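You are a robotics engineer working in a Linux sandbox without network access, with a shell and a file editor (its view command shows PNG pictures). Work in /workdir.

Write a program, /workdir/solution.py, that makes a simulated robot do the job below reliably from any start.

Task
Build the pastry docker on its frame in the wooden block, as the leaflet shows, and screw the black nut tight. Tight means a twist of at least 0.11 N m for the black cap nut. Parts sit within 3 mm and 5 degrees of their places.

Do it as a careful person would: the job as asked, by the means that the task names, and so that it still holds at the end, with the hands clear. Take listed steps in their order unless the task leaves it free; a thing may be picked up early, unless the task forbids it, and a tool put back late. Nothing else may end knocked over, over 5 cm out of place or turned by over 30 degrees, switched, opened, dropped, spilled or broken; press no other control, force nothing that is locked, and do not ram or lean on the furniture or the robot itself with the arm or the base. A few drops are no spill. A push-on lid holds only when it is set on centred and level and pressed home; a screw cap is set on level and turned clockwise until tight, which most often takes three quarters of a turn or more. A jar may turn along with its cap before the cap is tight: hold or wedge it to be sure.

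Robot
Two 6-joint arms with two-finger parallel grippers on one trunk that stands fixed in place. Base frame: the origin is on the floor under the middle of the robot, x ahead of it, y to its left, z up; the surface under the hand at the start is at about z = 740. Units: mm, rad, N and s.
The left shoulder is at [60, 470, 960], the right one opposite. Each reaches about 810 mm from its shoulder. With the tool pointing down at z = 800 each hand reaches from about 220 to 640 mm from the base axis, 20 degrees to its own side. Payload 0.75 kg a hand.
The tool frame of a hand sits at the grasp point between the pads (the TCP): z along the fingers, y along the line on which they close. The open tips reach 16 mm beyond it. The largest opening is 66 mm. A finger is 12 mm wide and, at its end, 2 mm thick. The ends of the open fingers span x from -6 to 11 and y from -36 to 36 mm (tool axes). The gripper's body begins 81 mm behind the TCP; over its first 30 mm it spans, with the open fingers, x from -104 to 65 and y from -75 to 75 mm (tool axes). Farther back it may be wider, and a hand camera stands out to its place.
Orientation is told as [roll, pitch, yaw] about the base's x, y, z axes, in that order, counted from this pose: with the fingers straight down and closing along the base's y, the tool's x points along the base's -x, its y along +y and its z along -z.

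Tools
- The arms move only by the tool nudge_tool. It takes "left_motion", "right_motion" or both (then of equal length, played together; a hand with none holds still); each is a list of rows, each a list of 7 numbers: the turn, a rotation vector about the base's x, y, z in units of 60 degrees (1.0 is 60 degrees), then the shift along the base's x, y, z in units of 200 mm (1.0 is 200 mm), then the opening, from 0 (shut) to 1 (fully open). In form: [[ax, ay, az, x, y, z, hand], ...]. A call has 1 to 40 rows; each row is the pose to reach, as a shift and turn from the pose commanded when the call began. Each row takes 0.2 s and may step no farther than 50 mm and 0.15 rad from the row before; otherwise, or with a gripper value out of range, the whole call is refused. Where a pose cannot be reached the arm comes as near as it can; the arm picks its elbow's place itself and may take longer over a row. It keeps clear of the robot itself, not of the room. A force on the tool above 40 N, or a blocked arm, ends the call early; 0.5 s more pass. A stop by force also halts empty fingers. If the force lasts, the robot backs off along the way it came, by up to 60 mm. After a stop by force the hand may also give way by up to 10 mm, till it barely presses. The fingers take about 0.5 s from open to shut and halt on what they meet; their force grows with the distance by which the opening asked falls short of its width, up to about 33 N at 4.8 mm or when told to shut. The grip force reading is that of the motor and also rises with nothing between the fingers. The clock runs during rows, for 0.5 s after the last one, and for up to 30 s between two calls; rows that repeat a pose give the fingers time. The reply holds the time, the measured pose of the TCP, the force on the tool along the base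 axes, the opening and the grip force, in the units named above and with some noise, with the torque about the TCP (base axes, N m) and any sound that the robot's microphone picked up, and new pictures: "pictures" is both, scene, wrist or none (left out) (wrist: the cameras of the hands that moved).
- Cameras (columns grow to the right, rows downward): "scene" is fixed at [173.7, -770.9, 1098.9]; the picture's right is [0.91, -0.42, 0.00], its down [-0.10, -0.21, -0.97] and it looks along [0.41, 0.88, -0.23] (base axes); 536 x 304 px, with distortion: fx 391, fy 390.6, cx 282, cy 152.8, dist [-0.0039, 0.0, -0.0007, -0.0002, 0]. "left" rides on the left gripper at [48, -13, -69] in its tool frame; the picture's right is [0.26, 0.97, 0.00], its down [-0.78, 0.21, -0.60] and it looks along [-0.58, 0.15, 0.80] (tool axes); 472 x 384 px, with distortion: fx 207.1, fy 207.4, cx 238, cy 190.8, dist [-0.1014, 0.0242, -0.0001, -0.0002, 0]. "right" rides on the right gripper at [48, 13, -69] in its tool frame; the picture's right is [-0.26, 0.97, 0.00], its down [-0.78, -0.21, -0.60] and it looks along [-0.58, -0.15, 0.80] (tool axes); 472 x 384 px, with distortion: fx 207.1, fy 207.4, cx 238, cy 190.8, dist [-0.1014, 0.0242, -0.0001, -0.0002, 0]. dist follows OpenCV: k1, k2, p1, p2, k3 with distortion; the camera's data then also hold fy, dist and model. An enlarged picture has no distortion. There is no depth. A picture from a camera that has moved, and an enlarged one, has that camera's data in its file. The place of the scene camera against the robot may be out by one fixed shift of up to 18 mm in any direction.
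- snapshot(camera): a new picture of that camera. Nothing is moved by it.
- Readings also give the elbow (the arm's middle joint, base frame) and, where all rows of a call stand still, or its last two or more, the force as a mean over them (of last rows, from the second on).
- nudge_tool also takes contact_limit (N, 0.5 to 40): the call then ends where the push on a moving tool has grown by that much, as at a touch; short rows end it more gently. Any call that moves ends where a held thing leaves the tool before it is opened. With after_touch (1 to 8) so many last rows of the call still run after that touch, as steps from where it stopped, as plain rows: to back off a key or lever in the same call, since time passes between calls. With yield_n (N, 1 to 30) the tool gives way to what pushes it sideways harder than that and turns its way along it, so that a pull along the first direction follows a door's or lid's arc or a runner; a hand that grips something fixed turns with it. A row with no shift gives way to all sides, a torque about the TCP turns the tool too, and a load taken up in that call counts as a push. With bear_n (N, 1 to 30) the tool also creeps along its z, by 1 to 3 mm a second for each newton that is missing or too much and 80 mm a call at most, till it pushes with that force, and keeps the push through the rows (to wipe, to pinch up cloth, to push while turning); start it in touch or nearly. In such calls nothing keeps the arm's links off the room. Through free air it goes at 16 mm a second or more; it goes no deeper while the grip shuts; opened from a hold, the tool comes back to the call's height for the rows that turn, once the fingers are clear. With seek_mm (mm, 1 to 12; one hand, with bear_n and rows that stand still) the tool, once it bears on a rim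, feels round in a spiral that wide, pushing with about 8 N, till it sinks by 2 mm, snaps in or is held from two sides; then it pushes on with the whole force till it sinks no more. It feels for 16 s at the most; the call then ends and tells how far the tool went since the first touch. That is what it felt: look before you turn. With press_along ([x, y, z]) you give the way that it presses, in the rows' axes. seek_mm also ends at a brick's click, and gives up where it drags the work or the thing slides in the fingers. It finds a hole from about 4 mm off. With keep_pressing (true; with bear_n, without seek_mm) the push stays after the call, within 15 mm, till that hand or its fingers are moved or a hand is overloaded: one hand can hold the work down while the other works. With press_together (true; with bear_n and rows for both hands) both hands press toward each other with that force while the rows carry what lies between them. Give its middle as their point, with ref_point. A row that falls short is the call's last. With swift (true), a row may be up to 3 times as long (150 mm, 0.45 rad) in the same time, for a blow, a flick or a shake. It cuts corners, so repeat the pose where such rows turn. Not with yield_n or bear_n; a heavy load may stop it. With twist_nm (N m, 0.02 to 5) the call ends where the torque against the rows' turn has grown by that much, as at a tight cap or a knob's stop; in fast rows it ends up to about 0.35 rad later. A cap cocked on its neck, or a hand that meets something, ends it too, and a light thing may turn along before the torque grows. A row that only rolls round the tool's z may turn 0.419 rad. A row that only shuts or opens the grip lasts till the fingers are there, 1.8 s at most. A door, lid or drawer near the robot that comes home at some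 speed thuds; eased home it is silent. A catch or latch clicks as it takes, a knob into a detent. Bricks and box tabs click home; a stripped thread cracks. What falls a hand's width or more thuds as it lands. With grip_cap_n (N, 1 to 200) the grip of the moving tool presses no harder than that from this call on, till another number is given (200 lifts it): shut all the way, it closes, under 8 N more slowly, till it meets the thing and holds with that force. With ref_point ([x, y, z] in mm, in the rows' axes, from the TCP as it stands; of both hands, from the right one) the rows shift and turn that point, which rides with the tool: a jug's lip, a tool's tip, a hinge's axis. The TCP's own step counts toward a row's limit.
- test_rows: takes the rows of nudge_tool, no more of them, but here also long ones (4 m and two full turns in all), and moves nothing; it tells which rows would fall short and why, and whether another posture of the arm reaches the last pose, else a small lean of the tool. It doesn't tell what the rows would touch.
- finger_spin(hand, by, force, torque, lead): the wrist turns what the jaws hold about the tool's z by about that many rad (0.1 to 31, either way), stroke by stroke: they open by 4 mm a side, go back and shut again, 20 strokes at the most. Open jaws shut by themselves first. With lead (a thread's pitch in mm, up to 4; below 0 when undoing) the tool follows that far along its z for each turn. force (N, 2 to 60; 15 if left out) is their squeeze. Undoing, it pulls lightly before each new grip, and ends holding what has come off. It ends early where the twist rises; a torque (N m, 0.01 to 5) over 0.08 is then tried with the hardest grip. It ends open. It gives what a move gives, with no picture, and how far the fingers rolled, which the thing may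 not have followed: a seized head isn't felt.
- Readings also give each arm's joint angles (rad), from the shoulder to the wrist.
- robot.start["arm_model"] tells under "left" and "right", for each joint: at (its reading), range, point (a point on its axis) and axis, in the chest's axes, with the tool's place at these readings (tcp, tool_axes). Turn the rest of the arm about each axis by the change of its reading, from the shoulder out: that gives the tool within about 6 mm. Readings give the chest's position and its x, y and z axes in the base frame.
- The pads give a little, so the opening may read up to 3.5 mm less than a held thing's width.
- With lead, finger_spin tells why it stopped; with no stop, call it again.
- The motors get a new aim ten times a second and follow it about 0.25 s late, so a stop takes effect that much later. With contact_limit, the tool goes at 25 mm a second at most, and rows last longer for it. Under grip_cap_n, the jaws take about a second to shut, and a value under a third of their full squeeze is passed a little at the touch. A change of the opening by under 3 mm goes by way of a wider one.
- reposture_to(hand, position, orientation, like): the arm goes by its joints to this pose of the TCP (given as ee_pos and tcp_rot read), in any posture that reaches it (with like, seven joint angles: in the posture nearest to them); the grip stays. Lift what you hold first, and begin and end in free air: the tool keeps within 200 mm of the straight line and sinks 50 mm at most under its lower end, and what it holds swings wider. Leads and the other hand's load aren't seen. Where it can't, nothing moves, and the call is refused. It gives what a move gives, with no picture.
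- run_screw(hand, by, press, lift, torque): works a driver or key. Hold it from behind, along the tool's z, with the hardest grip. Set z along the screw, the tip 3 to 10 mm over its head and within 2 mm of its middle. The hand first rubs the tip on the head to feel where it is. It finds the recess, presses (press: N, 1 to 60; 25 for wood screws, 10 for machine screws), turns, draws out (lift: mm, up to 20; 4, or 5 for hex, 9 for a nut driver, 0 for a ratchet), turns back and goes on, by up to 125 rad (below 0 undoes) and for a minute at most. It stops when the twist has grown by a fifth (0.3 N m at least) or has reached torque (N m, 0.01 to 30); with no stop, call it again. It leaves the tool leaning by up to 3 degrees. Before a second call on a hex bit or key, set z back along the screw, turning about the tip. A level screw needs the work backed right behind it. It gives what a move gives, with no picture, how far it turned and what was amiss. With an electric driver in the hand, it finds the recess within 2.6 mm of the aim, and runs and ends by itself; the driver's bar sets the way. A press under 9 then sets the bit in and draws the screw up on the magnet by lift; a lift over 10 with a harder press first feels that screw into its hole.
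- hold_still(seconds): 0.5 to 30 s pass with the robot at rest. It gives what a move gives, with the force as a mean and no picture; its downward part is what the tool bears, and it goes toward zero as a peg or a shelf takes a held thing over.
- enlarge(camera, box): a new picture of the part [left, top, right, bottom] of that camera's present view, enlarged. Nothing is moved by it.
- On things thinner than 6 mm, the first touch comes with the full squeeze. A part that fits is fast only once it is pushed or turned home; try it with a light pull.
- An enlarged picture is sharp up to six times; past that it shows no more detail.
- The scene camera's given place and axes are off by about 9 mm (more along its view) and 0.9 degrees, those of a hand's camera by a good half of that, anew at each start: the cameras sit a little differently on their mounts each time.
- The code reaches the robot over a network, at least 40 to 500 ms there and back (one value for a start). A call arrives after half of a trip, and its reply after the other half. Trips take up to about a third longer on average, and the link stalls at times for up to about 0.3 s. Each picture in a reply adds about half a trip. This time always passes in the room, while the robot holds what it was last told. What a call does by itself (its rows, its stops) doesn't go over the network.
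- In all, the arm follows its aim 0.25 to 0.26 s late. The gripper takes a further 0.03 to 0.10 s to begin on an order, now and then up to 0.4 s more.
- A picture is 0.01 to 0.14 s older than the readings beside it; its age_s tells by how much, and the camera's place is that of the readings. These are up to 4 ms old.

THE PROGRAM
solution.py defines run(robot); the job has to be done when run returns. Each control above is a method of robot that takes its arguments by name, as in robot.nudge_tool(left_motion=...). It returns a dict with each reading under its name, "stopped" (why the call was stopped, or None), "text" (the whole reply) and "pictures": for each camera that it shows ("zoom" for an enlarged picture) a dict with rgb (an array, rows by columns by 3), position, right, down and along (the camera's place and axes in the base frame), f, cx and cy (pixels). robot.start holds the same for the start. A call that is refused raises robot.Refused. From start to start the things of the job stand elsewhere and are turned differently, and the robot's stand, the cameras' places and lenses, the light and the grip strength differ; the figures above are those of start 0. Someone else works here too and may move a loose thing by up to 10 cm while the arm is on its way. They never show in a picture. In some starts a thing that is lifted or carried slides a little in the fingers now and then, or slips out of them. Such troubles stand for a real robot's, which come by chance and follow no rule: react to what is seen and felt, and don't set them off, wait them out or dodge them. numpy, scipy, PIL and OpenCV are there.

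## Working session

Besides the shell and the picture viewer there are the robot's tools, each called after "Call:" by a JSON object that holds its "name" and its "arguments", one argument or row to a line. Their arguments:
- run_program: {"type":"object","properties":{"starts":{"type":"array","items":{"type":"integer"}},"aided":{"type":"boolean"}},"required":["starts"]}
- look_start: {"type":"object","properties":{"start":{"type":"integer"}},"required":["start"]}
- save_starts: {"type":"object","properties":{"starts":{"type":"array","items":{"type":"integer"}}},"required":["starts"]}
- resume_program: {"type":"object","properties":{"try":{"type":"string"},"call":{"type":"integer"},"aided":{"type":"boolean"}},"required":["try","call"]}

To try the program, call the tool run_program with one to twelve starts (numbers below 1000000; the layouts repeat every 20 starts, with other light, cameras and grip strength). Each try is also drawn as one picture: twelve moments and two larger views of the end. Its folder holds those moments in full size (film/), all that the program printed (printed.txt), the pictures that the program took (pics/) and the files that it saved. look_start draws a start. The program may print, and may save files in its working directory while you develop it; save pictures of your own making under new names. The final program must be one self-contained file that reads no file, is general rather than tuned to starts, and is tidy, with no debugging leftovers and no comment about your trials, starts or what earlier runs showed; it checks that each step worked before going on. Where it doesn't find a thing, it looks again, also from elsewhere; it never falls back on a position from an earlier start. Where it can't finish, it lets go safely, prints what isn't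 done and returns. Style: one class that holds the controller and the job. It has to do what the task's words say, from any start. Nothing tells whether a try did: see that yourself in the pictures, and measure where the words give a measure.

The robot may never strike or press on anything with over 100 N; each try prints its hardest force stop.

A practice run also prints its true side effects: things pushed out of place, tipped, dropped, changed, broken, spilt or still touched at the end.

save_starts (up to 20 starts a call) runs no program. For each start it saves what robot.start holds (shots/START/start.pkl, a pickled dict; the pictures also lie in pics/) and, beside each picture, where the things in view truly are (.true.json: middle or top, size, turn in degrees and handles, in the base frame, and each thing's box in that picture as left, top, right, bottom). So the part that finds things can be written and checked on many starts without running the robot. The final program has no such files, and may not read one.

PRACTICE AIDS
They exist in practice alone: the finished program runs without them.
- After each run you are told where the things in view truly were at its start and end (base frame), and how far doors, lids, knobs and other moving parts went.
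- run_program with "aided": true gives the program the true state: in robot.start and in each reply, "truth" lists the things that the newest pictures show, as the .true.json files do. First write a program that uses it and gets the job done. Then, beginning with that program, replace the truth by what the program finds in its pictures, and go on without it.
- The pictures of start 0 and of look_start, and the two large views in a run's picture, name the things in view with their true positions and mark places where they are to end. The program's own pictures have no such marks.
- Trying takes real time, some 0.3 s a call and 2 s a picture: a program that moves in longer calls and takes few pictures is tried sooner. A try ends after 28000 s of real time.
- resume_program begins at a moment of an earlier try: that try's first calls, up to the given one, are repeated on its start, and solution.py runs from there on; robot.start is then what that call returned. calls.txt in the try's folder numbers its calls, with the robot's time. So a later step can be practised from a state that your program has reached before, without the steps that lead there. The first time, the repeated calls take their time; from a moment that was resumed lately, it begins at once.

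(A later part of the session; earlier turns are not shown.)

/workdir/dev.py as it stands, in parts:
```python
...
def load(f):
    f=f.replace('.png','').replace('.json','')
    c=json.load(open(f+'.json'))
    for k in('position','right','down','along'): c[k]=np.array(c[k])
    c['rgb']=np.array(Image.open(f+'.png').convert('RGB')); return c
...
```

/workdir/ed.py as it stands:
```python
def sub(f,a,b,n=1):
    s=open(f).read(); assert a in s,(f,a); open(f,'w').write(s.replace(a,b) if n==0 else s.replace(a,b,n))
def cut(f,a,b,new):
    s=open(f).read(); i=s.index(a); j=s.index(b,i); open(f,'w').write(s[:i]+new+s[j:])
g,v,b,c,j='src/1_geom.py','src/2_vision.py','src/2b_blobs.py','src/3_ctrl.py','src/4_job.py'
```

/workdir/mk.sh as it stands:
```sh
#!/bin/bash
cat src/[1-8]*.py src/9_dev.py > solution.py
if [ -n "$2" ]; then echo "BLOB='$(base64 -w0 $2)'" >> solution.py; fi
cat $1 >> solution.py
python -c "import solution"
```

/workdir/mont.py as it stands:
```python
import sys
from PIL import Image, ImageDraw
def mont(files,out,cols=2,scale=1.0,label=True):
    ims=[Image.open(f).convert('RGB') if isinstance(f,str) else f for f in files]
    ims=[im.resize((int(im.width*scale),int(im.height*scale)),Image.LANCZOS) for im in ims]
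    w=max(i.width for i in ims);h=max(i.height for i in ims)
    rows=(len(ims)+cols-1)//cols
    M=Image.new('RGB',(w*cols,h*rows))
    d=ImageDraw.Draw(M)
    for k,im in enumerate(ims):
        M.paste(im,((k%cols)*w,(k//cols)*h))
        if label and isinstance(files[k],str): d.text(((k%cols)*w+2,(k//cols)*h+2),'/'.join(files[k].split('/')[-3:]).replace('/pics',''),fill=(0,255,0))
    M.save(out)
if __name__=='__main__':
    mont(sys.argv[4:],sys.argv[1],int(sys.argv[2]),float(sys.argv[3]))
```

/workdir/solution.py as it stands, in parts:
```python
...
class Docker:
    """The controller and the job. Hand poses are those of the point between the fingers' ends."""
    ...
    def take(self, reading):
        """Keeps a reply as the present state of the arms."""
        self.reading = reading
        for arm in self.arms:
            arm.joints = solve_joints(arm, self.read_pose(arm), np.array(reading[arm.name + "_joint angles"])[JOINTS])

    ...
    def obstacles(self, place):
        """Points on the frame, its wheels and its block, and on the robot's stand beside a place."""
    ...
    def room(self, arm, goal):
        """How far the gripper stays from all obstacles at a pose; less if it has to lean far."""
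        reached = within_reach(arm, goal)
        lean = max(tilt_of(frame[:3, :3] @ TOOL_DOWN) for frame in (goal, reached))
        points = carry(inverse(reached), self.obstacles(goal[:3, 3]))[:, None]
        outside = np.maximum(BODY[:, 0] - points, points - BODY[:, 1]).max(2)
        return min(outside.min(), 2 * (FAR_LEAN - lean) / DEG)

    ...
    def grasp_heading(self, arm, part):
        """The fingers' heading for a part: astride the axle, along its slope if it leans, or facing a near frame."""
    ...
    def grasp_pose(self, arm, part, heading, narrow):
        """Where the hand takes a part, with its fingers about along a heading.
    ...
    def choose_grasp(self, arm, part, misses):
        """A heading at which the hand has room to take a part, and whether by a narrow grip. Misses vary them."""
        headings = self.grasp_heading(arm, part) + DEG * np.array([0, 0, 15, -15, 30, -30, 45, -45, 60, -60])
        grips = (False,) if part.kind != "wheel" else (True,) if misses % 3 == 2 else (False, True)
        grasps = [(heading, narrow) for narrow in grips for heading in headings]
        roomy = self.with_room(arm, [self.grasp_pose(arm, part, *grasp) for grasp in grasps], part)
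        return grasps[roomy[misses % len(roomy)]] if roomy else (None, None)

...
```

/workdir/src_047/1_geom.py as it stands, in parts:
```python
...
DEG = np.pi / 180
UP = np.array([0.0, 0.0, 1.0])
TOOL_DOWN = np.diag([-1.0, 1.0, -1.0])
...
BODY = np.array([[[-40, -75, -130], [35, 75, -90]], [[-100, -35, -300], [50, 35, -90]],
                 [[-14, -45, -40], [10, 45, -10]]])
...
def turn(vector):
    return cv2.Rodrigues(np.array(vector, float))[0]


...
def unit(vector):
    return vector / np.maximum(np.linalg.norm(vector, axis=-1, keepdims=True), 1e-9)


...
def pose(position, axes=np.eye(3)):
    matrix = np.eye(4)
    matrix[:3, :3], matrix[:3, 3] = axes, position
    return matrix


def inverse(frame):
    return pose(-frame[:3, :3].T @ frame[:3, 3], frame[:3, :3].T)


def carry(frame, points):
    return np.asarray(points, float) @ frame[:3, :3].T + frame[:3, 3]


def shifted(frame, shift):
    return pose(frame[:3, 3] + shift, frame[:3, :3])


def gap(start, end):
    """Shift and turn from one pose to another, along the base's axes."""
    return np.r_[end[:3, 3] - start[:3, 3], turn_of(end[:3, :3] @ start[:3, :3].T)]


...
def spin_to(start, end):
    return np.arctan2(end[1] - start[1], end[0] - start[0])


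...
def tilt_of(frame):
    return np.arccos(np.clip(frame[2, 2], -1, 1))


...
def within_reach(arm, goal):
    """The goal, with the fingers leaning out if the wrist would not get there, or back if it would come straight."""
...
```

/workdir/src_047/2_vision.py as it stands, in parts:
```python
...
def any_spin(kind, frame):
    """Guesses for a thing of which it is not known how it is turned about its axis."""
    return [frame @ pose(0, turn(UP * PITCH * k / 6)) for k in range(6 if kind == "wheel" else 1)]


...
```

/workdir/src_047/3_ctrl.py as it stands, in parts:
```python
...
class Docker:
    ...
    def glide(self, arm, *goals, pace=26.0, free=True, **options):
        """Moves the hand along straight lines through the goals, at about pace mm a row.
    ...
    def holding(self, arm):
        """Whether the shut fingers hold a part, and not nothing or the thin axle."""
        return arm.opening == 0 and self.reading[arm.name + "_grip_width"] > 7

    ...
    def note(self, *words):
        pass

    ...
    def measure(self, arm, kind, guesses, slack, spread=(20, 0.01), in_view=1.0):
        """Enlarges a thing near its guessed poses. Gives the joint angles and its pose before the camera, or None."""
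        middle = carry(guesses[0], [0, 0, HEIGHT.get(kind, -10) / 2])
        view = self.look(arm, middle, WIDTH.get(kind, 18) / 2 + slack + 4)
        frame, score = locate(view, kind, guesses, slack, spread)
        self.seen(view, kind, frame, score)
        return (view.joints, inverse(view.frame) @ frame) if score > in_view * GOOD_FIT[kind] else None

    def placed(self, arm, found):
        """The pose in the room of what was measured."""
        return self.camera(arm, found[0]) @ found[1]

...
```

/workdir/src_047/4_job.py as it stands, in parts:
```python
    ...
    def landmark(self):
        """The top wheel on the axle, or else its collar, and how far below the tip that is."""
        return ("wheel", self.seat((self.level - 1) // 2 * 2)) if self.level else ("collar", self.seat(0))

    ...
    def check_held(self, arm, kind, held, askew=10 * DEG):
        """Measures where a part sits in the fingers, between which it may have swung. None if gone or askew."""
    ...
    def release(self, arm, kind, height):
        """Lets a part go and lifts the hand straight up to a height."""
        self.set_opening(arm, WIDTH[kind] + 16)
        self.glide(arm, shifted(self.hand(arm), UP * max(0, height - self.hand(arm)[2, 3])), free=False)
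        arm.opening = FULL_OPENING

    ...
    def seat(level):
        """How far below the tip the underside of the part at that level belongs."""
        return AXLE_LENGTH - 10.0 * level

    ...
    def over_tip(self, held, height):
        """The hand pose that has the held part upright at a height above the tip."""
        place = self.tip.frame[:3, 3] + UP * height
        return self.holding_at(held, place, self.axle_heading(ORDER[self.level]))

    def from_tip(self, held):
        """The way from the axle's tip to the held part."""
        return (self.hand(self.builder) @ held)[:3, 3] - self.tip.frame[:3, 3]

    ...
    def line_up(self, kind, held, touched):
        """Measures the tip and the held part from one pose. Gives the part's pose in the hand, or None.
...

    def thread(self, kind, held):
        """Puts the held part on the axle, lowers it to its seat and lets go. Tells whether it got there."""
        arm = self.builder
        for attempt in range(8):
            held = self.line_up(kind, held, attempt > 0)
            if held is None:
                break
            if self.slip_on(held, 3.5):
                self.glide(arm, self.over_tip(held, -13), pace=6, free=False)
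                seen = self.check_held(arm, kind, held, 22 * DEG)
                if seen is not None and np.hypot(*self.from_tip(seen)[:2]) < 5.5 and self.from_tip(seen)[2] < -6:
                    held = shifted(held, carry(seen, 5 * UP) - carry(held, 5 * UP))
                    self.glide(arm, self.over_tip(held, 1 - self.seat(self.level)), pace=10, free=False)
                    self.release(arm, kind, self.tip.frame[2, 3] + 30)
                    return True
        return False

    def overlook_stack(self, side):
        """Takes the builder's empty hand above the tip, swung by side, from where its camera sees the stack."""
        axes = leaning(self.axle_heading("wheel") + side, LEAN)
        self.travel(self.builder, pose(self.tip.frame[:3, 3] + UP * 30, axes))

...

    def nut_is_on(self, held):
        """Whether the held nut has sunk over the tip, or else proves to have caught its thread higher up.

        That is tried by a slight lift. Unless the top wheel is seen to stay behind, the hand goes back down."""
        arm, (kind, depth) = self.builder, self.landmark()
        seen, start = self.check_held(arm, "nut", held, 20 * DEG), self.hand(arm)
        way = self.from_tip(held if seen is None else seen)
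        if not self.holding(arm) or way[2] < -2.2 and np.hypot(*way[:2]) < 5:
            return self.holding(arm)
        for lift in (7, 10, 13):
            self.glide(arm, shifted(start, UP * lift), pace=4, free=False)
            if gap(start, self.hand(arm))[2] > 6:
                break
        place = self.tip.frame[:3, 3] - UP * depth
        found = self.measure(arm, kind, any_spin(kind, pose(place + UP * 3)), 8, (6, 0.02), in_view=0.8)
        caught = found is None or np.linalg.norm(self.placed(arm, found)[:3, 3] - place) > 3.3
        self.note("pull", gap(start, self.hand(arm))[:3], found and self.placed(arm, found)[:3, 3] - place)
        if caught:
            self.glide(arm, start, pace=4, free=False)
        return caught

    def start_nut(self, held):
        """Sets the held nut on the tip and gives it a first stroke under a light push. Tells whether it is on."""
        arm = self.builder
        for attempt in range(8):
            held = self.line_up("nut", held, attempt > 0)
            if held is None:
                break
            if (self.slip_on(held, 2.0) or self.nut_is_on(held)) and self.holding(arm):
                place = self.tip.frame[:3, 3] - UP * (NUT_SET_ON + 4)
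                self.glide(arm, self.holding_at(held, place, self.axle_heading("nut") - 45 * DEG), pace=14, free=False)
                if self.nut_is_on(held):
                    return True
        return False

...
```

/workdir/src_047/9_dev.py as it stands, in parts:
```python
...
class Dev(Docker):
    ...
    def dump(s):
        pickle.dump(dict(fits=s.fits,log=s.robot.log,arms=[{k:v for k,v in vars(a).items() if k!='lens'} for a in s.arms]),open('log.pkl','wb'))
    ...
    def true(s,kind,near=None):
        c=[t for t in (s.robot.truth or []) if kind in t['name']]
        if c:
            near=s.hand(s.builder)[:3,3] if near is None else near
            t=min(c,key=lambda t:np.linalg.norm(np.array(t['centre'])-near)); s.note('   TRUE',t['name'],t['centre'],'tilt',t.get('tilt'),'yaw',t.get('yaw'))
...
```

```bash
cd /workdir; cat > /tmp/e.py <<'E'
import sys; sys.path.insert(0,'/workdir')
from ed import *
cut(j,'    def thread(self, kind, held):','    def overlook_stack',
'''    def landmark_height(self):
        """How high the axle's landmark is seen to be, past the held part. Not a number if it isn't seen."""
        arm, (kind, depth) = self.builder, self.landmark()
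        guess = pose(self.tip.frame[:3, 3] + UP * (3 - depth))
        found = self.measure(arm, kind, any_spin(kind, guess), 8, (6, 0.02), in_view=0.8)
        return self.placed(arm, found)[2, 3] if found else np.nan

    def has_caught(self, kind, held):
        """Lifts the held part off the tip by short steps. Tells whether it has caught on the axle instead.

        Then the frame rises along with it, and the hand goes back down. In doubt the nut counts as caught."""
        arm, start, before = self.builder, self.hand(self.builder), self.landmark_height()
        for lift in range(8, 29, 4):
            if not self.holding(arm):
                break
            self.glide(arm, shifted(start, UP * lift), pace=4, free=False)
            if gap(start, self.hand(arm))[2] > 6:
                rise = self.landmark_height() - before
                self.note("pull", self.level, gap(start, self.hand(arm))[:3], float(rise))
                if rise > 3 or np.isnan(rise) and kind == "nut":
                    self.glide(arm, start, pace=4, free=False)
                    return self.holding(arm)
                if self.from_tip(held)[2] > 4:
                    break
        return False

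    def thread(self, kind, held):
        """Puts the held part on the axle, lowers it to its seat and lets go. Tells whether it got there.

        A part that binds on the axle is let go where it is, so that it can slide down by itself."""
        arm = self.builder
        for attempt in range(8):
            held = self.line_up(kind, held, attempt > 0)
            if held is None:
                break
            if self.slip_on(held, 3.5) or self.has_caught(kind, held):
                self.glide(arm, self.over_tip(held, -13), pace=6, free=False)
                seen = self.check_held(arm, kind, held, 22 * DEG)
                if seen is not None and np.hypot(*self.from_tip(seen)[:2]) < 5.5 and self.from_tip(seen)[2] < -6:
                    held = shifted(held, carry(seen, 5 * UP) - carry(held, 5 * UP))
                    self.glide(arm, self.over_tip(held, 1 - self.seat(self.level)), pace=10, free=False)
                    self.release(arm, kind, self.tip.frame[2, 3] + 30)
                    return True
                if self.has_caught(kind, held):
                    self.release(arm, kind, self.tip.frame[2, 3] + 30)
                    break
        return False

''')
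cut(j,'    def nut_is_on(self, held):','    def start_nut',
'''    def nut_is_on(self, held):
        """Whether the held nut has sunk over the tip, or else proves to have caught its thread higher up."""
        seen = self.check_held(self.builder, "nut", held, 20 * DEG)
        way = self.from_tip(held if seen is None else seen)
        sunk = way[2] < -2.2 and np.hypot(*way[:2]) < 5
        return self.holding(self.builder) and (sunk or self.has_caught("nut", held))

''')
E
python /tmp/e.py
cat > x19.py <<'E'
class X(Dev):
    """Per part: a real miss, then a part truly on but called a miss, then one cocked on the tip."""
    tries={}
    def slip_on(s,held,enough):
        k=s.tries[s.level]=s.tries.get(s.level,-1)+1
        rng=np.random.default_rng(s.robot.n); arm=s.builder
        s.note('MODE',s.level,k)
        if k==0:
            a=rng.uniform(0,6.28); d=rng.uniform(1.5,3)*np.array([np.cos(a),np.sin(a),0])
            keep=s.tip.frame; s.tip.frame=shifted(keep,d)
            ok=super().slip_on(held,enough); s.tip.frame=keep
            s.note('MODE biased',d,ok)
            return ok and s.level==7
        ok=super().slip_on(held,enough)
        if k==1 and ok and s.level<7:
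            hand=s.hand(arm); mid=carry(hand@held,2*UP)
            out=unit(np.r_[hand[:2,2],0]); R=turn(out*rng.choice([-1,1])*rng.uniform(10,18)*DEG)
            s.glide(arm,pose(mid,R)@pose(-mid)@hand,pace=12,free=False)
            s.note('MODE cocked'); s.from_tip(held)
            return False
        return ok
    def landmark_height(s):
        h=super().landmark_height(); s.true('frame'); return h
def run(robot):
    d=X(robot)
    try: d.run()
    finally: d.dump()
E
./mk.sh x19.py
```

```text
(no output)
```

Call:
{"name": "run_program", "arguments": {
  "starts": [100,84,35,12],
  "aided": true
}}

```text
start 100: the program ran to its end; ended at 1027 s after 686 calls; force stops 0; side effects: none; picture: runs/048_start100/film.png
truly, at the start (base frame, mm): spiked wheel middle [507.0, 216.0, 754.0], turned -91.0 degrees; red spacer middle [632.0, -216.0, 754.0], turned -93.0 degrees; spiked wheel middle [517.0, -220.0, 754.0], turned -81.0 degrees; red spacer middle [620.0, 209.0, 754.0], turned -91.0 degrees; spiked wheel middle [617.0, 296.0, 754.0], turned -71.0 degrees; red spacer middle [507.0, -308.0, 754.0], turned -93.0 degrees; spiked wheel middle [618.0, -305.0, 754.0], turned -86.0 degrees; black cap nut middle [512.0, 304.0, 757.0], turned -91.0 degrees; docker frame middle [536.0, -13.0, 817.0], turned -90.0 degrees; wooden assembly block middle [536.0, 0.0, 783.0], turned -90.0 degrees; yellow cutting board middle [570.0, -263.0, 744.0], turned -93.0 degrees; yellow cutting board middle [566.0, 255.0, 744.0], turned -91.0 degrees
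truly, at the end (base frame, mm): spiked wheel middle [537.0, 63.0, 789.0], turned -117.0 degrees; red spacer middle [537.0, 63.0, 839.0], turned -82.0 degrees; spiked wheel middle [537.0, 64.0, 829.0], turned -120.0 degrees; red spacer middle [537.0, 63.0, 799.0], turned -123.0 degrees; spiked wheel middle [537.0, 63.0, 809.0], turned 60.0 degrees; red spacer middle [537.0, 64.0, 819.0], turned -60.0 degrees; spiked wheel middle [537.0, 63.0, 849.0], turned -31.0 degrees; black cap nut middle [537.0, 63.0, 864.0], turned -98.0 degrees; yellow cutting board middle [566.0, 255.0, 744.0], turned -91.0 degrees; yellow cutting board middle [570.0, -263.0, 744.0], turned -93.0 degrees; docker frame middle [536.0, -15.0, 817.0], turned -91.0 degrees
The nut bears a twist of 0.24 N m.
The docker is built and its nut is tight.

start 84: the program ran to its end; ended at 605 s after 441 calls; force stops 0; side effects: none; picture: runs/048_start84/film.png
truly, at the start (base frame, mm): spiked wheel middle [507.0, 217.0, 754.0], turned -94.0 degrees; red spacer middle [627.0, -182.0, 754.0], turned -90.0 degrees; spiked wheel middle [512.0, -192.0, 754.0], turned -78.0 degrees; red spacer middle [619.0, 205.0, 754.0], turned -94.0 degrees; spiked wheel middle [620.0, 292.0, 754.0], turned -74.0 degrees; red spacer middle [507.0, -280.0, 754.0], turned -90.0 degrees; spiked wheel middle [617.0, -272.0, 754.0], turned -83.0 degrees; black cap nut middle [515.0, 305.0, 757.0], turned -94.0 degrees; docker frame middle [536.0, -13.0, 817.0], turned -90.0 degrees; yellow cutting board middle [567.0, -232.0, 744.0], turned -90.0 degrees; wooden assembly block middle [536.0, 0.0, 783.0], turned -90.0 degrees; yellow cutting board middle [567.0, 253.0, 744.0], turned -94.0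 degrees
truly, at the end (base frame, mm): spiked wheel middle [538.0, 70.0, 802.0], turned -117.0 degrees; red spacer middle [535.0, 65.0, 851.0], turned -59.0 degrees; spiked wheel middle [536.0, 66.0, 841.0], turned -88.0 degrees; red spacer middle [537.0, 69.0, 812.0], turned -130.0 degrees; spiked wheel middle [537.0, 68.0, 821.0], turned -118.0 degrees; red spacer middle [536.0, 67.0, 831.0], turned -46.0 degrees; spiked wheel middle [617.0, -271.0, 754.0], turned -83.0 degrees; yellow cutting board middle [566.0, 251.0, 744.0], turned -94.0 degrees; yellow cutting board middle [567.0, -231.0, 744.0], turned -90.0 degrees; docker frame middle [536.0, -10.0, 822.0], turned -90.0 degrees
Not done: a spacer went on the axle but is not seen at its place. Still to fit: spacer, wheel, nut.

start 35: the program ran to its end; ended at 1115 s after 680 calls; force stops 0; side effects: none; picture: runs/048_start35/film.png
truly, at the start (base frame, mm): spiked wheel middle [510.0, 215.0, 754.0], turned -96.0 degrees; red spacer middle [626.0, -200.0, 754.0], turned -90.0 degrees; spiked wheel middle [511.0, -210.0, 754.0], turned -78.0 degrees; red spacer middle [622.0, 198.0, 754.0], turned -96.0 degrees; spiked wheel middle [625.0, 285.0, 754.0], turned -76.0 degrees; red spacer middle [506.0, -298.0, 754.0], turned -90.0 degrees; spiked wheel middle [616.0, -290.0, 754.0], turned -83.0 degrees; black cap nut middle [521.0, 302.0, 757.0], turned -96.0 degrees; docker frame middle [536.0, -13.0, 817.0], turned -90.0 degrees; wooden assembly block middle [536.0, 0.0, 783.0], turned -90.0 degrees; yellow cutting board middle [571.0, 249.0, 744.0], turned -96.0 degrees
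truly, at the end (base frame, mm): spiked wheel middle [526.0, 62.0, 789.0], turned -117.0 degrees; spiked wheel middle [525.0, 62.0, 829.0], turned -15.0 degrees; spiked wheel middle [525.0, 62.0, 809.0], turned -135.0 degrees; spiked wheel middle [693.0, 23.0, 745.0], turned -171.0 degrees; black cap nut middle [521.0, 300.0, 757.0], turned -96.0 degrees; yellow cutting board middle [566.0, -250.0, 744.0], turned -90.0 degrees; yellow cutting board middle [570.0, 246.0, 744.0], turned -96.0 degrees; docker frame middle [531.0, -16.0, 817.0], turned -86.0 degrees; wooden assembly block middle [531.0, -2.0, 783.0], turned -87.0 degrees
Not done: no wheel was found within reach. Still to fit: wheel, nut.

start 12: the program ran to its end; ended at 1028 s after 668 calls; force stops 0; side effects: none; picture: runs/048_start12/film.png
truly, at the start (base frame, mm): spiked wheel middle [508.0, 210.0, 754.0], turned -90.0 degrees; red spacer middle [625.0, -179.0, 754.0], turned -88.0 degrees; spiked wheel middle [510.0, -193.0, 754.0], turned -76.0 degrees; red spacer middle [621.0, 205.0, 754.0], turned -90.0 degrees; spiked wheel middle [616.0, 292.0, 754.0], turned -70.0 degrees; red spacer middle [509.0, -281.0, 754.0], turned -88.0 degrees; spiked wheel middle [618.0, -269.0, 754.0], turned -81.0 degrees; black cap nut middle [511.0, 298.0, 757.0], turned -90.0 degrees; docker frame middle [536.0, -13.0, 817.0], turned -90.0 degrees; yellow cutting board middle [567.0, -231.0, 744.0], turned -88.0 degrees; wooden assembly block middle [536.0, 0.0, 783.0], turned -90.0 degrees
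truly, at the end (base frame, mm): spiked wheel middle [537.0, 65.0, 789.0], turned -121.0 degrees; spiked wheel middle [538.0, 64.0, 829.0], turned -61.0 degrees; red spacer middle [537.0, 65.0, 799.0], turned -131.0 degrees; spiked wheel middle [538.0, 64.0, 809.0], turned -121.0 degrees; red spacer middle [538.0, 64.0, 819.0], turned -61.0 degrees; spiked wheel middle [538.0, 65.0, 849.0], turned -30.0 degrees; black cap nut middle [538.0, 65.0, 864.0], turned -96.0 degrees; yellow cutting board middle [563.0, 245.0, 744.0], turned -91.0 degrees; yellow cutting board middle [567.0, -231.0, 744.0], turned -88.0 degrees; docker frame middle [537.0, -14.0, 817.0], turned -91.0 degrees
The nut bears a twist of 0.21 N m.
The docker is built and its nut is tight.
```

```bash
cd /workdir; for s in 100 84 35 12; do echo == $s; grep -E "pull|MODE [0-9]" runs/048_start$s/log.txt | sed -E 's/^\[([0-9]+) [0-9]+s\] //' | awk '/MODE/{m=$3;next}{printf "L%s m%s up %s rise %s; ",$2,m,$(NF-1),$NF}' | tr -d ']'; echo; done
```

```text
== 100
L0 m0 up 9.92 rise -0.05; L0 m1 up 6.29 rise 0.13; L0 m1 up 9.82 rise 0.47; L1 m0 up  rise -0.14; L1 m1 up  rise -0.03; L1 m1 up 12.68 rise 0.09; L2 m1 up 9.37 rise -0.13; L2 m1 up 11.37 rise 0.01; L3 m0 up 6.18 rise -0.14; L3 m1 up 9.36 rise 0.09; L4 m0 up 9.59 rise 0.28; L4 m0 up 14.92 rise 0.07; L4 m1 up 9.11 rise -0.23; L5 m0 up  rise -0.19; L5 m1 up 7.36 rise 0.07; L5 m1 up 15.25 rise 0.02; L6 m0 up 9.89 rise 0.24; L6 m1 up 8.03 rise nan; L6 m1 up  rise nan; L7 m0 up 11.11 rise 0.55; 
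== 84
L0 m0 up 11.19 rise -0.2; L0 m1 up 10.42 rise 0.09; L0 m2 up 8.47 rise 0.24; L0 m3 up 7.38 rise 0.04; L1 m0 up 8.91 rise 0.12; L1 m1 up  rise 0.54; L2 m0 up 6.87 rise -0.13; L2 m0 up 12.12 rise 0.1; L2 m0 up 16.72 rise 0.37; L2 m1 up 6.57 rise 0.12; L2 m1 up 13.19 rise -0.06; L3 m0 up  rise 0.13; L3 m1 up 7.57 rise -0.25; L3 m1 up  rise -0.21; L4 m0 up  rise -0.04; L4 m1 up 6.27 rise 0.09; L4 m1 up 11.07 rise -0.12; L5 m0 up 10.28 rise -0.15; L5 m0 up 9.02 rise -0.01; L5 m0 up 12.88 rise -0.16; L5 m1 up 17.75 rise 12.83; 
== 35
L0 m0 up 10.08 rise -0.16; L0 m0 up 12.76 rise -0.14; L0 m1 up 9.46 rise 0.24; L0 m1 up 14.18 rise -0.23; L0 m2 up 9.18 rise -0.15; L1 m0 up 7.78 rise 0.05; L1 m1 up 8.42 rise 0.16; L1 m1 up 8.62 rise 0.21; L1 m1 up 16.16 rise 0.16; L2 m0 up 7.57 rise -0.3; L2 m0 up 9.55 rise 0.03; L2 m1 up 7.87 rise 0.26; L3 m0 up 6.28 rise -0.01; L3 m1 up 7.27 rise -0.5; L3 m1 up 11.67 rise -0.38; L4 m0 up 9.88 rise -0.18; L4 m1 up 9.09 rise 0.11; L5 m0 up 8.65 rise -0.05; L5 m0 up 11.53 rise 0.05; L5 m0 up 15.73 rise -0.01; L5 m1 up 6.37 rise -0.09; L5 m1 up 8.75 rise 0.19; L5 m1 up 15.78 rise 0.19; 
== 12
L0 m0 up 11.16 rise 0.49; L0 m1 up 11.85 rise -0.17; L1 m0 up 7.14 rise 1.06; L1 m0 up 12.66 rise 1.02; L1 m1 up 11.91 rise 0.21; L2 m0 up 8.02 rise 0.04; L2 m1 up 8.44 rise 0.11; L3 m0 up 7.83 rise 0.37; L3 m0 up 11.32 rise 0.18; L3 m0 up 14.99 rise 0.52; L3 m1 up 7.45 rise 0.12; L3 m1 up 10.07 rise 0.08; L3 m1 up 14.13 rise 0.12; L4 m0 up 13.86 rise 0.23; L4 m1 up 7.26 rise 0.3; L4 m1 up  rise 0.21; L5 m0 up 6.41 rise 0.37; L5 m0 up 11.42 rise 0.13; L5 m0 up 15.14 rise 0.11; L5 m1 up 6.82 rise 0.35; L5 m1 up 14.25 rise 0.04; L6 m0 up 6.37 rise 0.12; L6 m0 up 15.66 rise 0.31; L6 m1 up 6.03 rise nan; L6 m1 up 10.08 rise nan; L7 m0 up 7.45 rise 0.31; 
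```

```bash
cd /workdir; awk '/MODE 5 1/{p=1} p' runs/048_start84/log.txt | grep -v calib | cut -c1-150 | head -40; echo ======; awk '/LEVEL 6/{p=1} p' runs/048_start35/log.txt | grep -vE "calib|settle" | cut -c1-150 | head -70
```

```text
[416 567s] MODE 5 1
[418 571s] from tip [-0.18 -0.61  3.6 ]
[419 572s] from tip [ 0.63 -0.37 -3.48]
[420 574s] from tip [-0.03 -0.09 -9.71]
[421 576s] MODE cocked
[421 576s] from tip [ -0.74   0.54 -12.09]
[422 576s] seen wheel [549.86  72.78 827.26] axis [-1.25 -0.14] score 0.55
[422 576s]    TRUE spiked wheel [539.0, 66.0, 829.0] tilt 1 yaw -88.0
[422 576s]    TRUE docker frame [537.0, -13.0, 817.0] tilt 1 yaw -91.0
[427 582s] seen wheel [549.07  75.08 840.1 ] axis [-0.55 -5.13] score 0.65
[427 582s]    TRUE spiked wheel [538.0, 67.0, 841.0] tilt 5 yaw -88.0
[427 582s]    TRUE docker frame [537.0, -9.0, 822.0] tilt 5 yaw -91.0
[427 582s] pull 5 [-1.01 -0.83 17.75] 12.83
[430 588s] seen spacer [549.18  72.33 856.79] axis [ 0.75 -0.25] score 0.73
[430 588s]    TRUE red spacer [538.0, 66.0, 859.0] tilt 1 yaw -62.0
[430 588s] held [ 5.33 -0.42  0.86] axis [-0.41  0.01 -0.91] width 17.8
[430 588s] from tip [ -1.78   0.2  -11.7 ]
[430 588s] from tip [ -1.78   0.2  -11.7 ]
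[434 594s] seen spacer [546.96  72.54 848.75] axis [-2.41 -4.35] score 0.59
[434 594s]    TRUE red spacer [535.0, 65.0, 851.0] tilt 6 yaw -59.0
[436 596s] seen tip [545.28  72.09 869.53] axis [-0.09  0.07] score 0.41
[437 596s] seen spacer [546.56  72.68 849.12] axis [-2.05 -4.5 ] score 0.58
[437 596s]    TRUE red spacer [535.0, 65.0, 851.0] tilt 6 yaw -59.0
[439 599s] seen tip [547.21  64.01 875.26] axis [-0.64  0.03] score 0.65
[440 599s] seen spacer [547.23  71.97 848.68] axis [-2.05 -4.28] score 0.55
[440 599s]    TRUE red spacer [535.0, 65.0, 851.0] tilt 6 yaw -59.0
======
[478 690s] === LEVEL 6
[481 700s] scan [('wheel', [624.0, -297.0])]
[482 700s] seen wheel [ 620.56 -297.2   749.24] axis [-0.07 -0.02] score 0.75
[482 700s]    TRUE spiked wheel [616.0, -290.0, 754.0] tilt 0 yaw -83.0
[485 706s] seen wheel [ 620.17 -297.33  749.91] axis [ 0.04 -0.09] score 0.69
[485 706s]    TRUE spiked wheel [616.0, -290.0, 754.0] tilt 0 yaw -83.0
[489 711s] seen wheel [ 619.27 -298.41  769.84] axis [ 0.82 -0.37] score 0.64
[489 711s]    TRUE spiked wheel [615.0, -292.0, 774.0] tilt 1 yaw -83.0
[489 711s] held [4.27 0.34 0.81] axis [-0.41 -0.01 -0.91] width 49.8
[491 718s] set down [ 1.72  2.96 -0.07]
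[492 720s] set down [2.8  4.83 0.18]
[497 734s] scan [('wheel', [355.0, 4.0])]
[498 734s] seen wheel [356.38   2.34 742.41] axis [0.05 0.1 ] score 0.58
[498 734s]    TRUE spiked wheel [357.0, 8.0, 745.0] tilt 0 yaw -32.0
[501 740s] seen wheel [356.41   2.26 742.28] axis [-0.    0.18] score 0.53
[501 740s]    TRUE spiked wheel [357.0, 8.0, 745.0] tilt 0 yaw -32.0
[506 747s] seen wheel [355.81   4.   763.89] axis [-0.1  -0.55] score 0.54
[506 747s]    TRUE spiked wheel [356.0, 9.0, 767.0] tilt 1 yaw -32.0
[506 747s] held [5.51 0.74 1.46] axis [-0.41 -0.01 -0.91] width 49.8
[508 752s] seen tip [534.87  60.06 866.7 ] axis [-1.63 -0.16] score 0.74
[509 752s] seen wheel [535.19  59.84 825.38] axis [-0.7   0.04] score 0.45
[509 752s]    TRUE spiked wheel [534.0, 65.0, 829.0] tilt 1 yaw 1.0
[509 752s] tip rise 6 0.17 True
[510 752s] seen wheel [534.02  61.18 907.24] axis [-0.07 -0.11] score 0.54
[510 752s]    TRUE spiked wheel [533.0, 66.0, 911.0] tilt 0 yaw -29.0
[510 752s] held [5.59 0.7  1.39] axis [-0.41 -0.01 -0.91] width 49.8
[510 752s] MODE 6 0
  [511] STOPPED nudge_tool stopped in row 4 (left hand): the held thing left the tool; the commanded pose is now the measured one
  [511] nudge_tool: stopped in row 4 (left hand): the held thing left the tool; the commanded pose is now the measured one
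[514 759s] from tip [0.76 0.46 2.84]
[515 760s] from tip [-0.1  -0.31 -4.04]
[515 760s] MODE biased [-1.96 -0.95  0.  ] True
[516 760s] seen wheel [537.55  59.56 825.13] axis [ 0.2  -0.01] score 0.42
[516 760s]    TRUE spiked wheel [537.0, 65.0, 829.0] tilt 0 yaw 0.0
[516 760s]    TRUE docker frame [536.0, -13.0, 817.0] tilt 0 yaw -90.0
[520 765s] seen wheel [535.34  61.58 836.08] axis [0.06 0.04] score 0.1
[520 765s]    TRUE spiked wheel [537.0, 65.0, 829.0] tilt 0 yaw 0.0
[522 768s] seen tip [536.75  60.35 866.98] axis [-1.03  0.18] score 0.63
[523 768s] seen wheel [536.65  60.58 835.98] axis [ 0.18 -0.13] score 0.15
[523 768s]    TRUE spiked wheel [537.0, 65.0, 829.0] tilt 0 yaw 0.0
[525 772s] seen tip [536.94  59.63 866.61] axis [-0.51  0.36] score 0.7
[526 772s] seen wheel [537.27  59.67 835.59] axis [-0.98  0.88] score 0.17
[526 772s]    TRUE spiked wheel [537.0, 65.0, 829.0] tilt 0 yaw 0.0
[528 776s] scan []
[530 780s] scan [('wheel', [754.0, 190.0])]
[532 784s] scan []
[535 795s] scan []
[538 805s] scan [('wheel', [554.0, -43.0]), ('nut', [525.0, 296.0])]
[541 814s] scan []
[544 823s] scan []
[546 827s] scan []
[548 831s] scan []
[550 835s] scan []
[552 841s] scan [('wheel', [754.0, 191.0]), ('wheel', [654.0, 46.0])]
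[554 844s] scan [('wheel', [656.0, 48.0])]
[555 844s] seen wheel [659.25  46.3  741.29] axis [-0.14 -0.15] score 0.57
[555 844s]    TRUE spiked wheel [659.0, 53.0, 745.0] tilt 180 yaw -159.0
[558 851s] seen wheel [658.97  45.06 741.35] axis [-0.29 -0.2 ] score 0.53
[558 851s]    TRUE spiked wheel [659.0, 53.0, 745.0] tilt 180 yaw -159.0
[570 875s] scan []
[572 878s] scan []
[574 882s] scan []
[576 886s] scan [('wheel', [538.0, 2.0]), ('wheel', [557.0, -56.0]), ('nut', [524.0, 296.0])]
[578 890s] scan []
[581 900s] scan []
[584 907s] scan []
[586 911s] scan []
[588 915s] scan []
[590 918s] scan []
[592 924s] scan [('wheel', [750.0, 186.0])]
```

View /workdir/runs/048_start84/film.png

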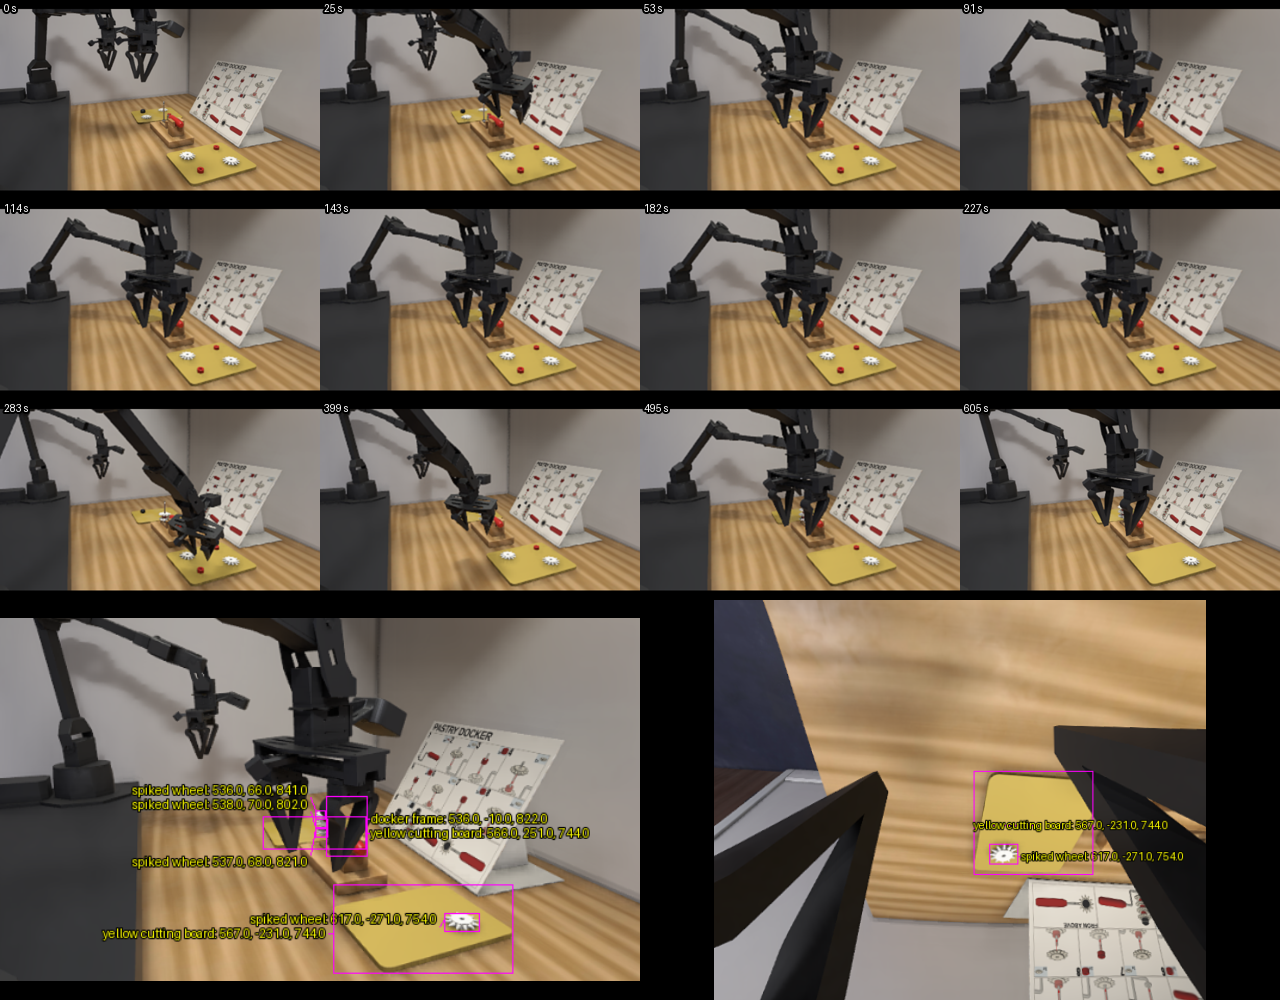

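```bash
cd /workdir; awk '/^\[555 /{p=1} /^\[570 /{p=0} p' runs/048_start35/log.txt | grep -vE "calib" | cut -c1-170; cat > an8.py <<'E'
import glob,re,pickle,numpy as np
np.set_printoptions(precision=1,suppress=True,linewidth=200)
out=[]
for d in sorted(glob.glob('runs/048*')):
    L={e[0]:e for e in pickle.load(open(d+'/log.pkl','rb'))['log']}
    last=-9
    for l in open(d+'/log.txt'):
        m=re.match(r'\[(\d+) \d+s\] pull (\d) \[(.*)\]',l)
        if m:
            n=int(m[1]); k=n-1
            while L[k][1]=='nudge_tool': k-=1
            if k!=last:
                j=k
                while L[j][1]!='nudge_tool': j-=1
                out.append([round(L[i][3]['left_ee_pos'][2]-L[j][3]['left_ee_pos'][2],1) for i in range(k+1,n)])
            last=n
print(len(out),[o for o in out if len(o)>1])
L=pickle.load(open('runs/048_start35/log.pkl','rb'))['log']
for e in L[555:569]:
    if 'left_ee_pos' in e[3]: print(e[0],e[1],[k for k in e[2]],e[3]['left_ee_pos'],e[3]['left_tcp_rot'],e[3]['left_grip_width'],e[3]['left_wrist_force'],e[3]['right_ee_pos'])
E
python an8.py; cd runs/048_start35; python ../../mont.py ../../m.png 3 1 fit_510_wheel.jpg fit_516_wheel.jpg fit_555_wheel.jpg fit_558_wheel.jpg $(ls pics/55[1-4]_left.png pics/56*_left.png pics/570_left.png 2>/dev/null| tail -2)
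```

```text
[555 844s] seen wheel [659.25  46.3  741.29] axis [-0.14 -0.15] score 0.57
[555 844s]    TRUE spiked wheel [659.0, 53.0, 745.0] tilt 180 yaw -159.0
[558 851s] seen wheel [658.97  45.06 741.35] axis [-0.29 -0.2 ] score 0.53
[558 851s]    TRUE spiked wheel [659.0, 53.0, 745.0] tilt 180 yaw -159.0
[559 853s] settle [-10.02   2.38 -24.72] [ 2.3   0.92 -1.2 ]
[560 855s] settle [-10.83   1.28 -24.23] [ 2.36  1.12 -1.57]
[561 856s] settle [-3.35 -2.92 -0.65] [ 0.03  0.45 -0.35]
[562 858s] settle [-3.42 -2.81 -0.74] [-0.1   0.35 -0.51]
56 [[5.0, 9.9], [4.9, 9.4], [4.8, 9.6], [5.6, 9.9], [5.2, 11.1], [5.6, 11.2], [5.8, 11.9], [5.3, 11.9], [5.2, 13.9], [5.7, 6.4], [4.4, 10.1], [4.7, 9.5], [4.5, 9.2], [5.1, 9.9], [4.1, 9.1], [3.8, 8.7], [4.3, 11.2], [5.6, 10.4], [4.9, 13.5]]
556 nudge_tool ['left_motion'] [642.7, 67.7, 796.7] [0.005, -0.77, -0.979] 65.7 [-4.9, 2.5, 2.1] [339.9, -362.0, 943.8]
557 nudge_tool ['left_motion'] [644.2, 66.5, 781.3] [0.007, -0.784, -0.984] 65.7 [-3.3, 1.9, 1.5] [339.9, -362.0, 943.8]
559 nudge_tool ['left_motion'] [651.9, 64.6, 778.5] [-0.01, -0.824, -0.953] 47.9 [-3.9, 3.3, 13.6] [339.9, -362.1, 943.9]
560 nudge_tool ['left_motion'] [652.6, 65.6, 778.0] [-0.007, -0.827, -0.949] 47.9 [3.6, -0.3, 14.8] [339.9, -362.1, 943.9]
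561 nudge_tool ['left_motion'] [645.4, 69.5, 754.9] [0.012, -0.787, -0.984] 47.6 [2.2, 1.1, 5.9] [339.9, -362.1, 943.9]
562 nudge_tool ['left_motion'] [645.5, 69.4, 755.0] [0.012, -0.784, -0.981] 47.7 [2.9, 0.3, 6.7] [339.8, -362.2, 943.9]
563 nudge_tool ['left_motion', 'grip_cap_n'] [647.4, 72.9, 754.7] [0.009, -0.784, -0.974] 0.0 [2.5, 1.9, 4.3] [339.8, -362.2, 944.0]
564 nudge_tool ['left_motion', 'grip_cap_n'] [647.4, 72.9, 754.7] [0.007, -0.784, -0.972] 0.0 [2.4, 1.2, 4.7] [339.5, -362.5, 944.2]
565 nudge_tool ['left_motion'] [638.6, 62.7, 755.0] [0.0, -0.78, -0.99] 65.5 [-2.5, 2.2, 5.9] [339.6, -362.6, 944.3]
566 nudge_tool ['left_motion'] [643.9, 74.0, 771.6] [0.005, -0.77, -0.978] 66.0 [4.2, -1.6, -1.9] [339.5, -362.6, 944.3]
567 nudge_tool ['left_motion'] [644.0, 74.1, 771.8] [0.007, -0.77, -0.978] 66.0 [3.3, -1.8, -2.4] [339.5, -362.6, 944.3]
568 nudge_tool ['left_motion'] [641.6, 75.6, 793.7] [0.002, -0.761, -0.974] 66.0 [5.9, -3.3, -1.5] [339.5, -362.6, 944.4]
569 nudge_tool ['left_motion'] [305.8, 93.5, 916.5] [0.021, -0.393, -1.009] 66.0 [1.9, -1.6, -0.7] [339.5, -362.7, 944.5]
```

View /workdir/m.png

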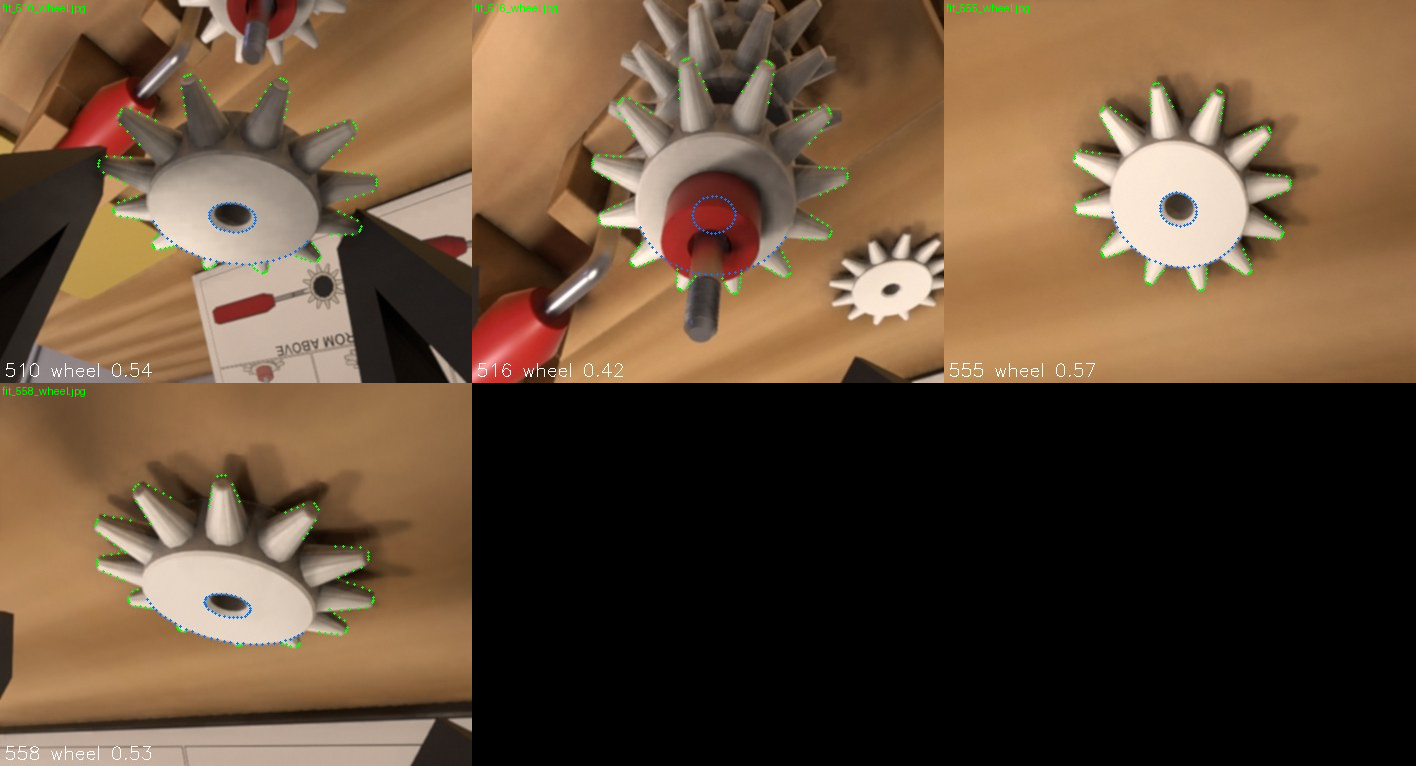

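```bash
cd /workdir; sed -n '/^def within_reach/,/^# ----/p;/^def usual_lean/,/^$/p;/^def reaching/,/^$/p' src/1_geom.py | head -70; cat > t36.py <<'E'
from solution import *
import glob
d=Docker.__new__(Docker); n,st=pickle.loads(zlib.decompress(open(glob.glob('runs/048_start35/state*level6.z')[0],'rb').read())); vars(d).update(st)
P=pickle.load(open('runs/048_start35/log.pkl','rb'))
fr=[f for f in P['fits'] if f['n']==555][0]['frame']
part=SimpleNamespace(kind='wheel',frame=fr); arm=d.builder
print(d.tip.frame[:3,3],d.grasp_heading(arm,part)/DEG)
for narrow in (0,1):
  for h in (0,15,-15,30,-30,45,-45,60,-60):
    g=d.grasp_pose(arm,part,d.grasp_heading(arm,part)+h*DEG,narrow); r=within_reach(arm,g)
    pts=carry(inverse(r),d.obstacles(g[:3,3]))[:,None]; o=np.maximum(BODY[:,0]-pts,pts-BODY[:,1]).max(2)
    print(narrow,h,round(d.room(arm,g),1),o.min(0),'lean',round(tilt_of(r[:3,:3]@TOOL_DOWN)/DEG),'head',round(spin_to((0,0),r[:3,2])/DEG),'tip in hand',carry(inverse(r),d.tip.frame[:3,3]))
print(d.choose_grasp(arm,part,0))
for e in P['log'][555:563]:
    if 'left_ee_pos' in e[3]:
        d.take(e[3]); print(e[0],carry(inverse(d.hand(arm)),d.tip.frame[:3,3]),carry(inverse(d.hand(arm)),d.tip.frame[:3,3]-UP*36))
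E
python t36.py
```

```text
def within_reach(arm, goal):
    """The goal, with the fingers leaning out if the wrist would not get there, or back if it would come straight."""
    for _ in range(90):
        wrist = carry(goal, arm.wrist) - arm.shoulder
        stretch, outward = np.linalg.norm(wrist), unit(np.cross(wrist, UP))
        forearm = turn(-outward * np.arccos(min(stretch / ARM_LENGTH, 1))) @ unit(wrist)
        if stretch < WRIST_REACH and np.linalg.norm(np.cross(goal[:3, 2], forearm)) > WRIST_BEND:
            break
        goal = pose(goal[:3, 3], turn(outward * (0.5 if stretch > WRIST_REACH else -0.5) * DEG) @ goal[:3, :3])
    return goal


def by_stand(place):
    return place[0] < STAND_X + 130


def usual_lean(place):
def usual_lean(place):
    return STAND_LEAN if by_stand(place) else LEAN
    return STAND_LEAN if by_stand(place) else LEAN



def reaching(arm, place, heading, least_lean):
def reaching(arm, place, heading, least_lean):
    """The hand pose at a place with the jaws level, leaning out along a heading as far as the wrist's reach asks.
    """The hand pose at a place with the jaws level, leaning out along a heading as far as the wrist's reach asks.


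    Low down, the end of the shoulder's range shortens that reach."""
    for lean in np.arange(least_lean, 65 * DEG, 0.5 * DEG):
        goal = pose(place, leaning(heading, lean))
        wrist = carry(goal, arm.wrist) - arm.shoulder
        if np.linalg.norm(wrist) < min(WRIST_REACH, ARM_LENGTH - 2 + 0.32 * wrist[2]):
            break
    return goal


def solve_joints(arm, goal, joints):
    """Joint angles near the given ones that bring the fingertips to a pose, the elbow kept bent."""
    scale = np.repeat([1.0, 200.0], 3)
    for _ in range(40):
        frame, slopes = chain(arm, joints)
        miss, slopes = gap(frame, goal) * scale, slopes * scale[:, None]
        if np.linalg.norm(miss) < 0.01:
            break
        step = np.linalg.solve(slopes.T @ slopes + 4 * np.eye(6), slopes.T @ miss)
        joints = joints + step * min(1.0, 0.25 / np.abs(step).max())
        joints[2] = max(joints[2], 0.25)
    return joints

[533.2   60.46 867.49] -35.26239359022925
0 0 -19.9 [-19.89  -0.61  14.44] lean 50 head -41 tip in hand [ -23.91  -71.14 -161.06]
0 15 -34.4 [-16.67 -34.4   27.9 ] lean 65 head -11 tip in hand [ -53.26   -9.1  -168.89]
0 -15 -19.9 [-19.89  -0.61  14.44] lean 50 head -41 tip in hand [ -23.91  -71.14 -161.06]
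0 30 -34.4 [-16.67 -34.4   27.9 ] lean 65 head -11 tip in hand [ -53.26   -9.1  -168.89]
0 -30 -98.0 [12.51  3.69 39.72] lean 98 head -65 tip in hand [-166.51  -26.8   -50.74]
0 45 -73.7 [-19.71 -34.89  34.47] lean 86 head 8 tip in hand [-104.4   -49.88 -134.09]
0 -45 -98.0 [12.51  3.69 39.72] lean 98 head -65 tip in hand [-166.51  -26.8   -50.74]
0 60 -73.7 [-19.71 -34.89  34.47] lean 86 head 8 tip in hand [-104.4   -49.88 -134.09]
0 -60 -59.6 [22.36 21.93 43.01] lean 79 head -85 tip in hand [-167.61   -6.73  -49.93]
1 0 -16.4 [-16.42   6.42   9.26] lean 43 head -41 tip in hand [ -13.73  -71.14 -154.4 ]
1 15 -18.9 [-14.87 -18.89   9.73] lean 42 head -26 tip in hand [  -2.6   -41.53 -161.12]
1 -15 -4.5 [-4.53 14.11  9.78] lean 46 head -56 tip in hand [ -40.6   -95.89 -133.72]
1 30 -34.4 [-19.56 -34.4   19.15] lean 65 head -11 tip in hand [ -58.77   -9.1  -157.39]
1 -30 -42.9 [ 6.21 16.41 14.92] lean 70 head -68 tip in hand [-109.06 -100.15  -88.11]
1 45 -91.4 [-17.75 -34.75  15.54] lean 95 head -2 tip in hand [-113.16  -63.99 -101.33]
1 -45 -77.8 [27.85 24.02 41.44] lean 88 head -75 tip in hand [-169.37  -15.99  -35.08]
1 60 -72.4 [-19.33 -34.78  24.67] lean 85 head 8 tip in hand [-104.93  -48.98 -123.06]
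1 -60 -58.2 [33.34 32.35 46.49] lean 78 head -85 tip in hand [-171.15   -6.81  -40.04]
(np.float64(-0.8772442580827939), True)
556 [  -8.63  -95.06 -104.68] [ 17.04 -95.13 -79.44]
557 [ -20.05  -95.85 -116.51] [  5.96 -95.99 -91.62]
559 [ -20.09 -101.05 -122.59] [   6.88 -100.77  -98.75]
560 [ -20.8  -101.65 -123.17] [   6.24 -101.44  -99.4 ]
561 [ -40.71  -98.02 -134.06] [ -14.65  -98.31 -109.23]
562 [ -39.98  -97.84 -134.39] [ -13.99  -98.13 -109.49]
563 [ -40.96 -101.38 -133.55] [ -14.97 -101.59 -108.64]
```

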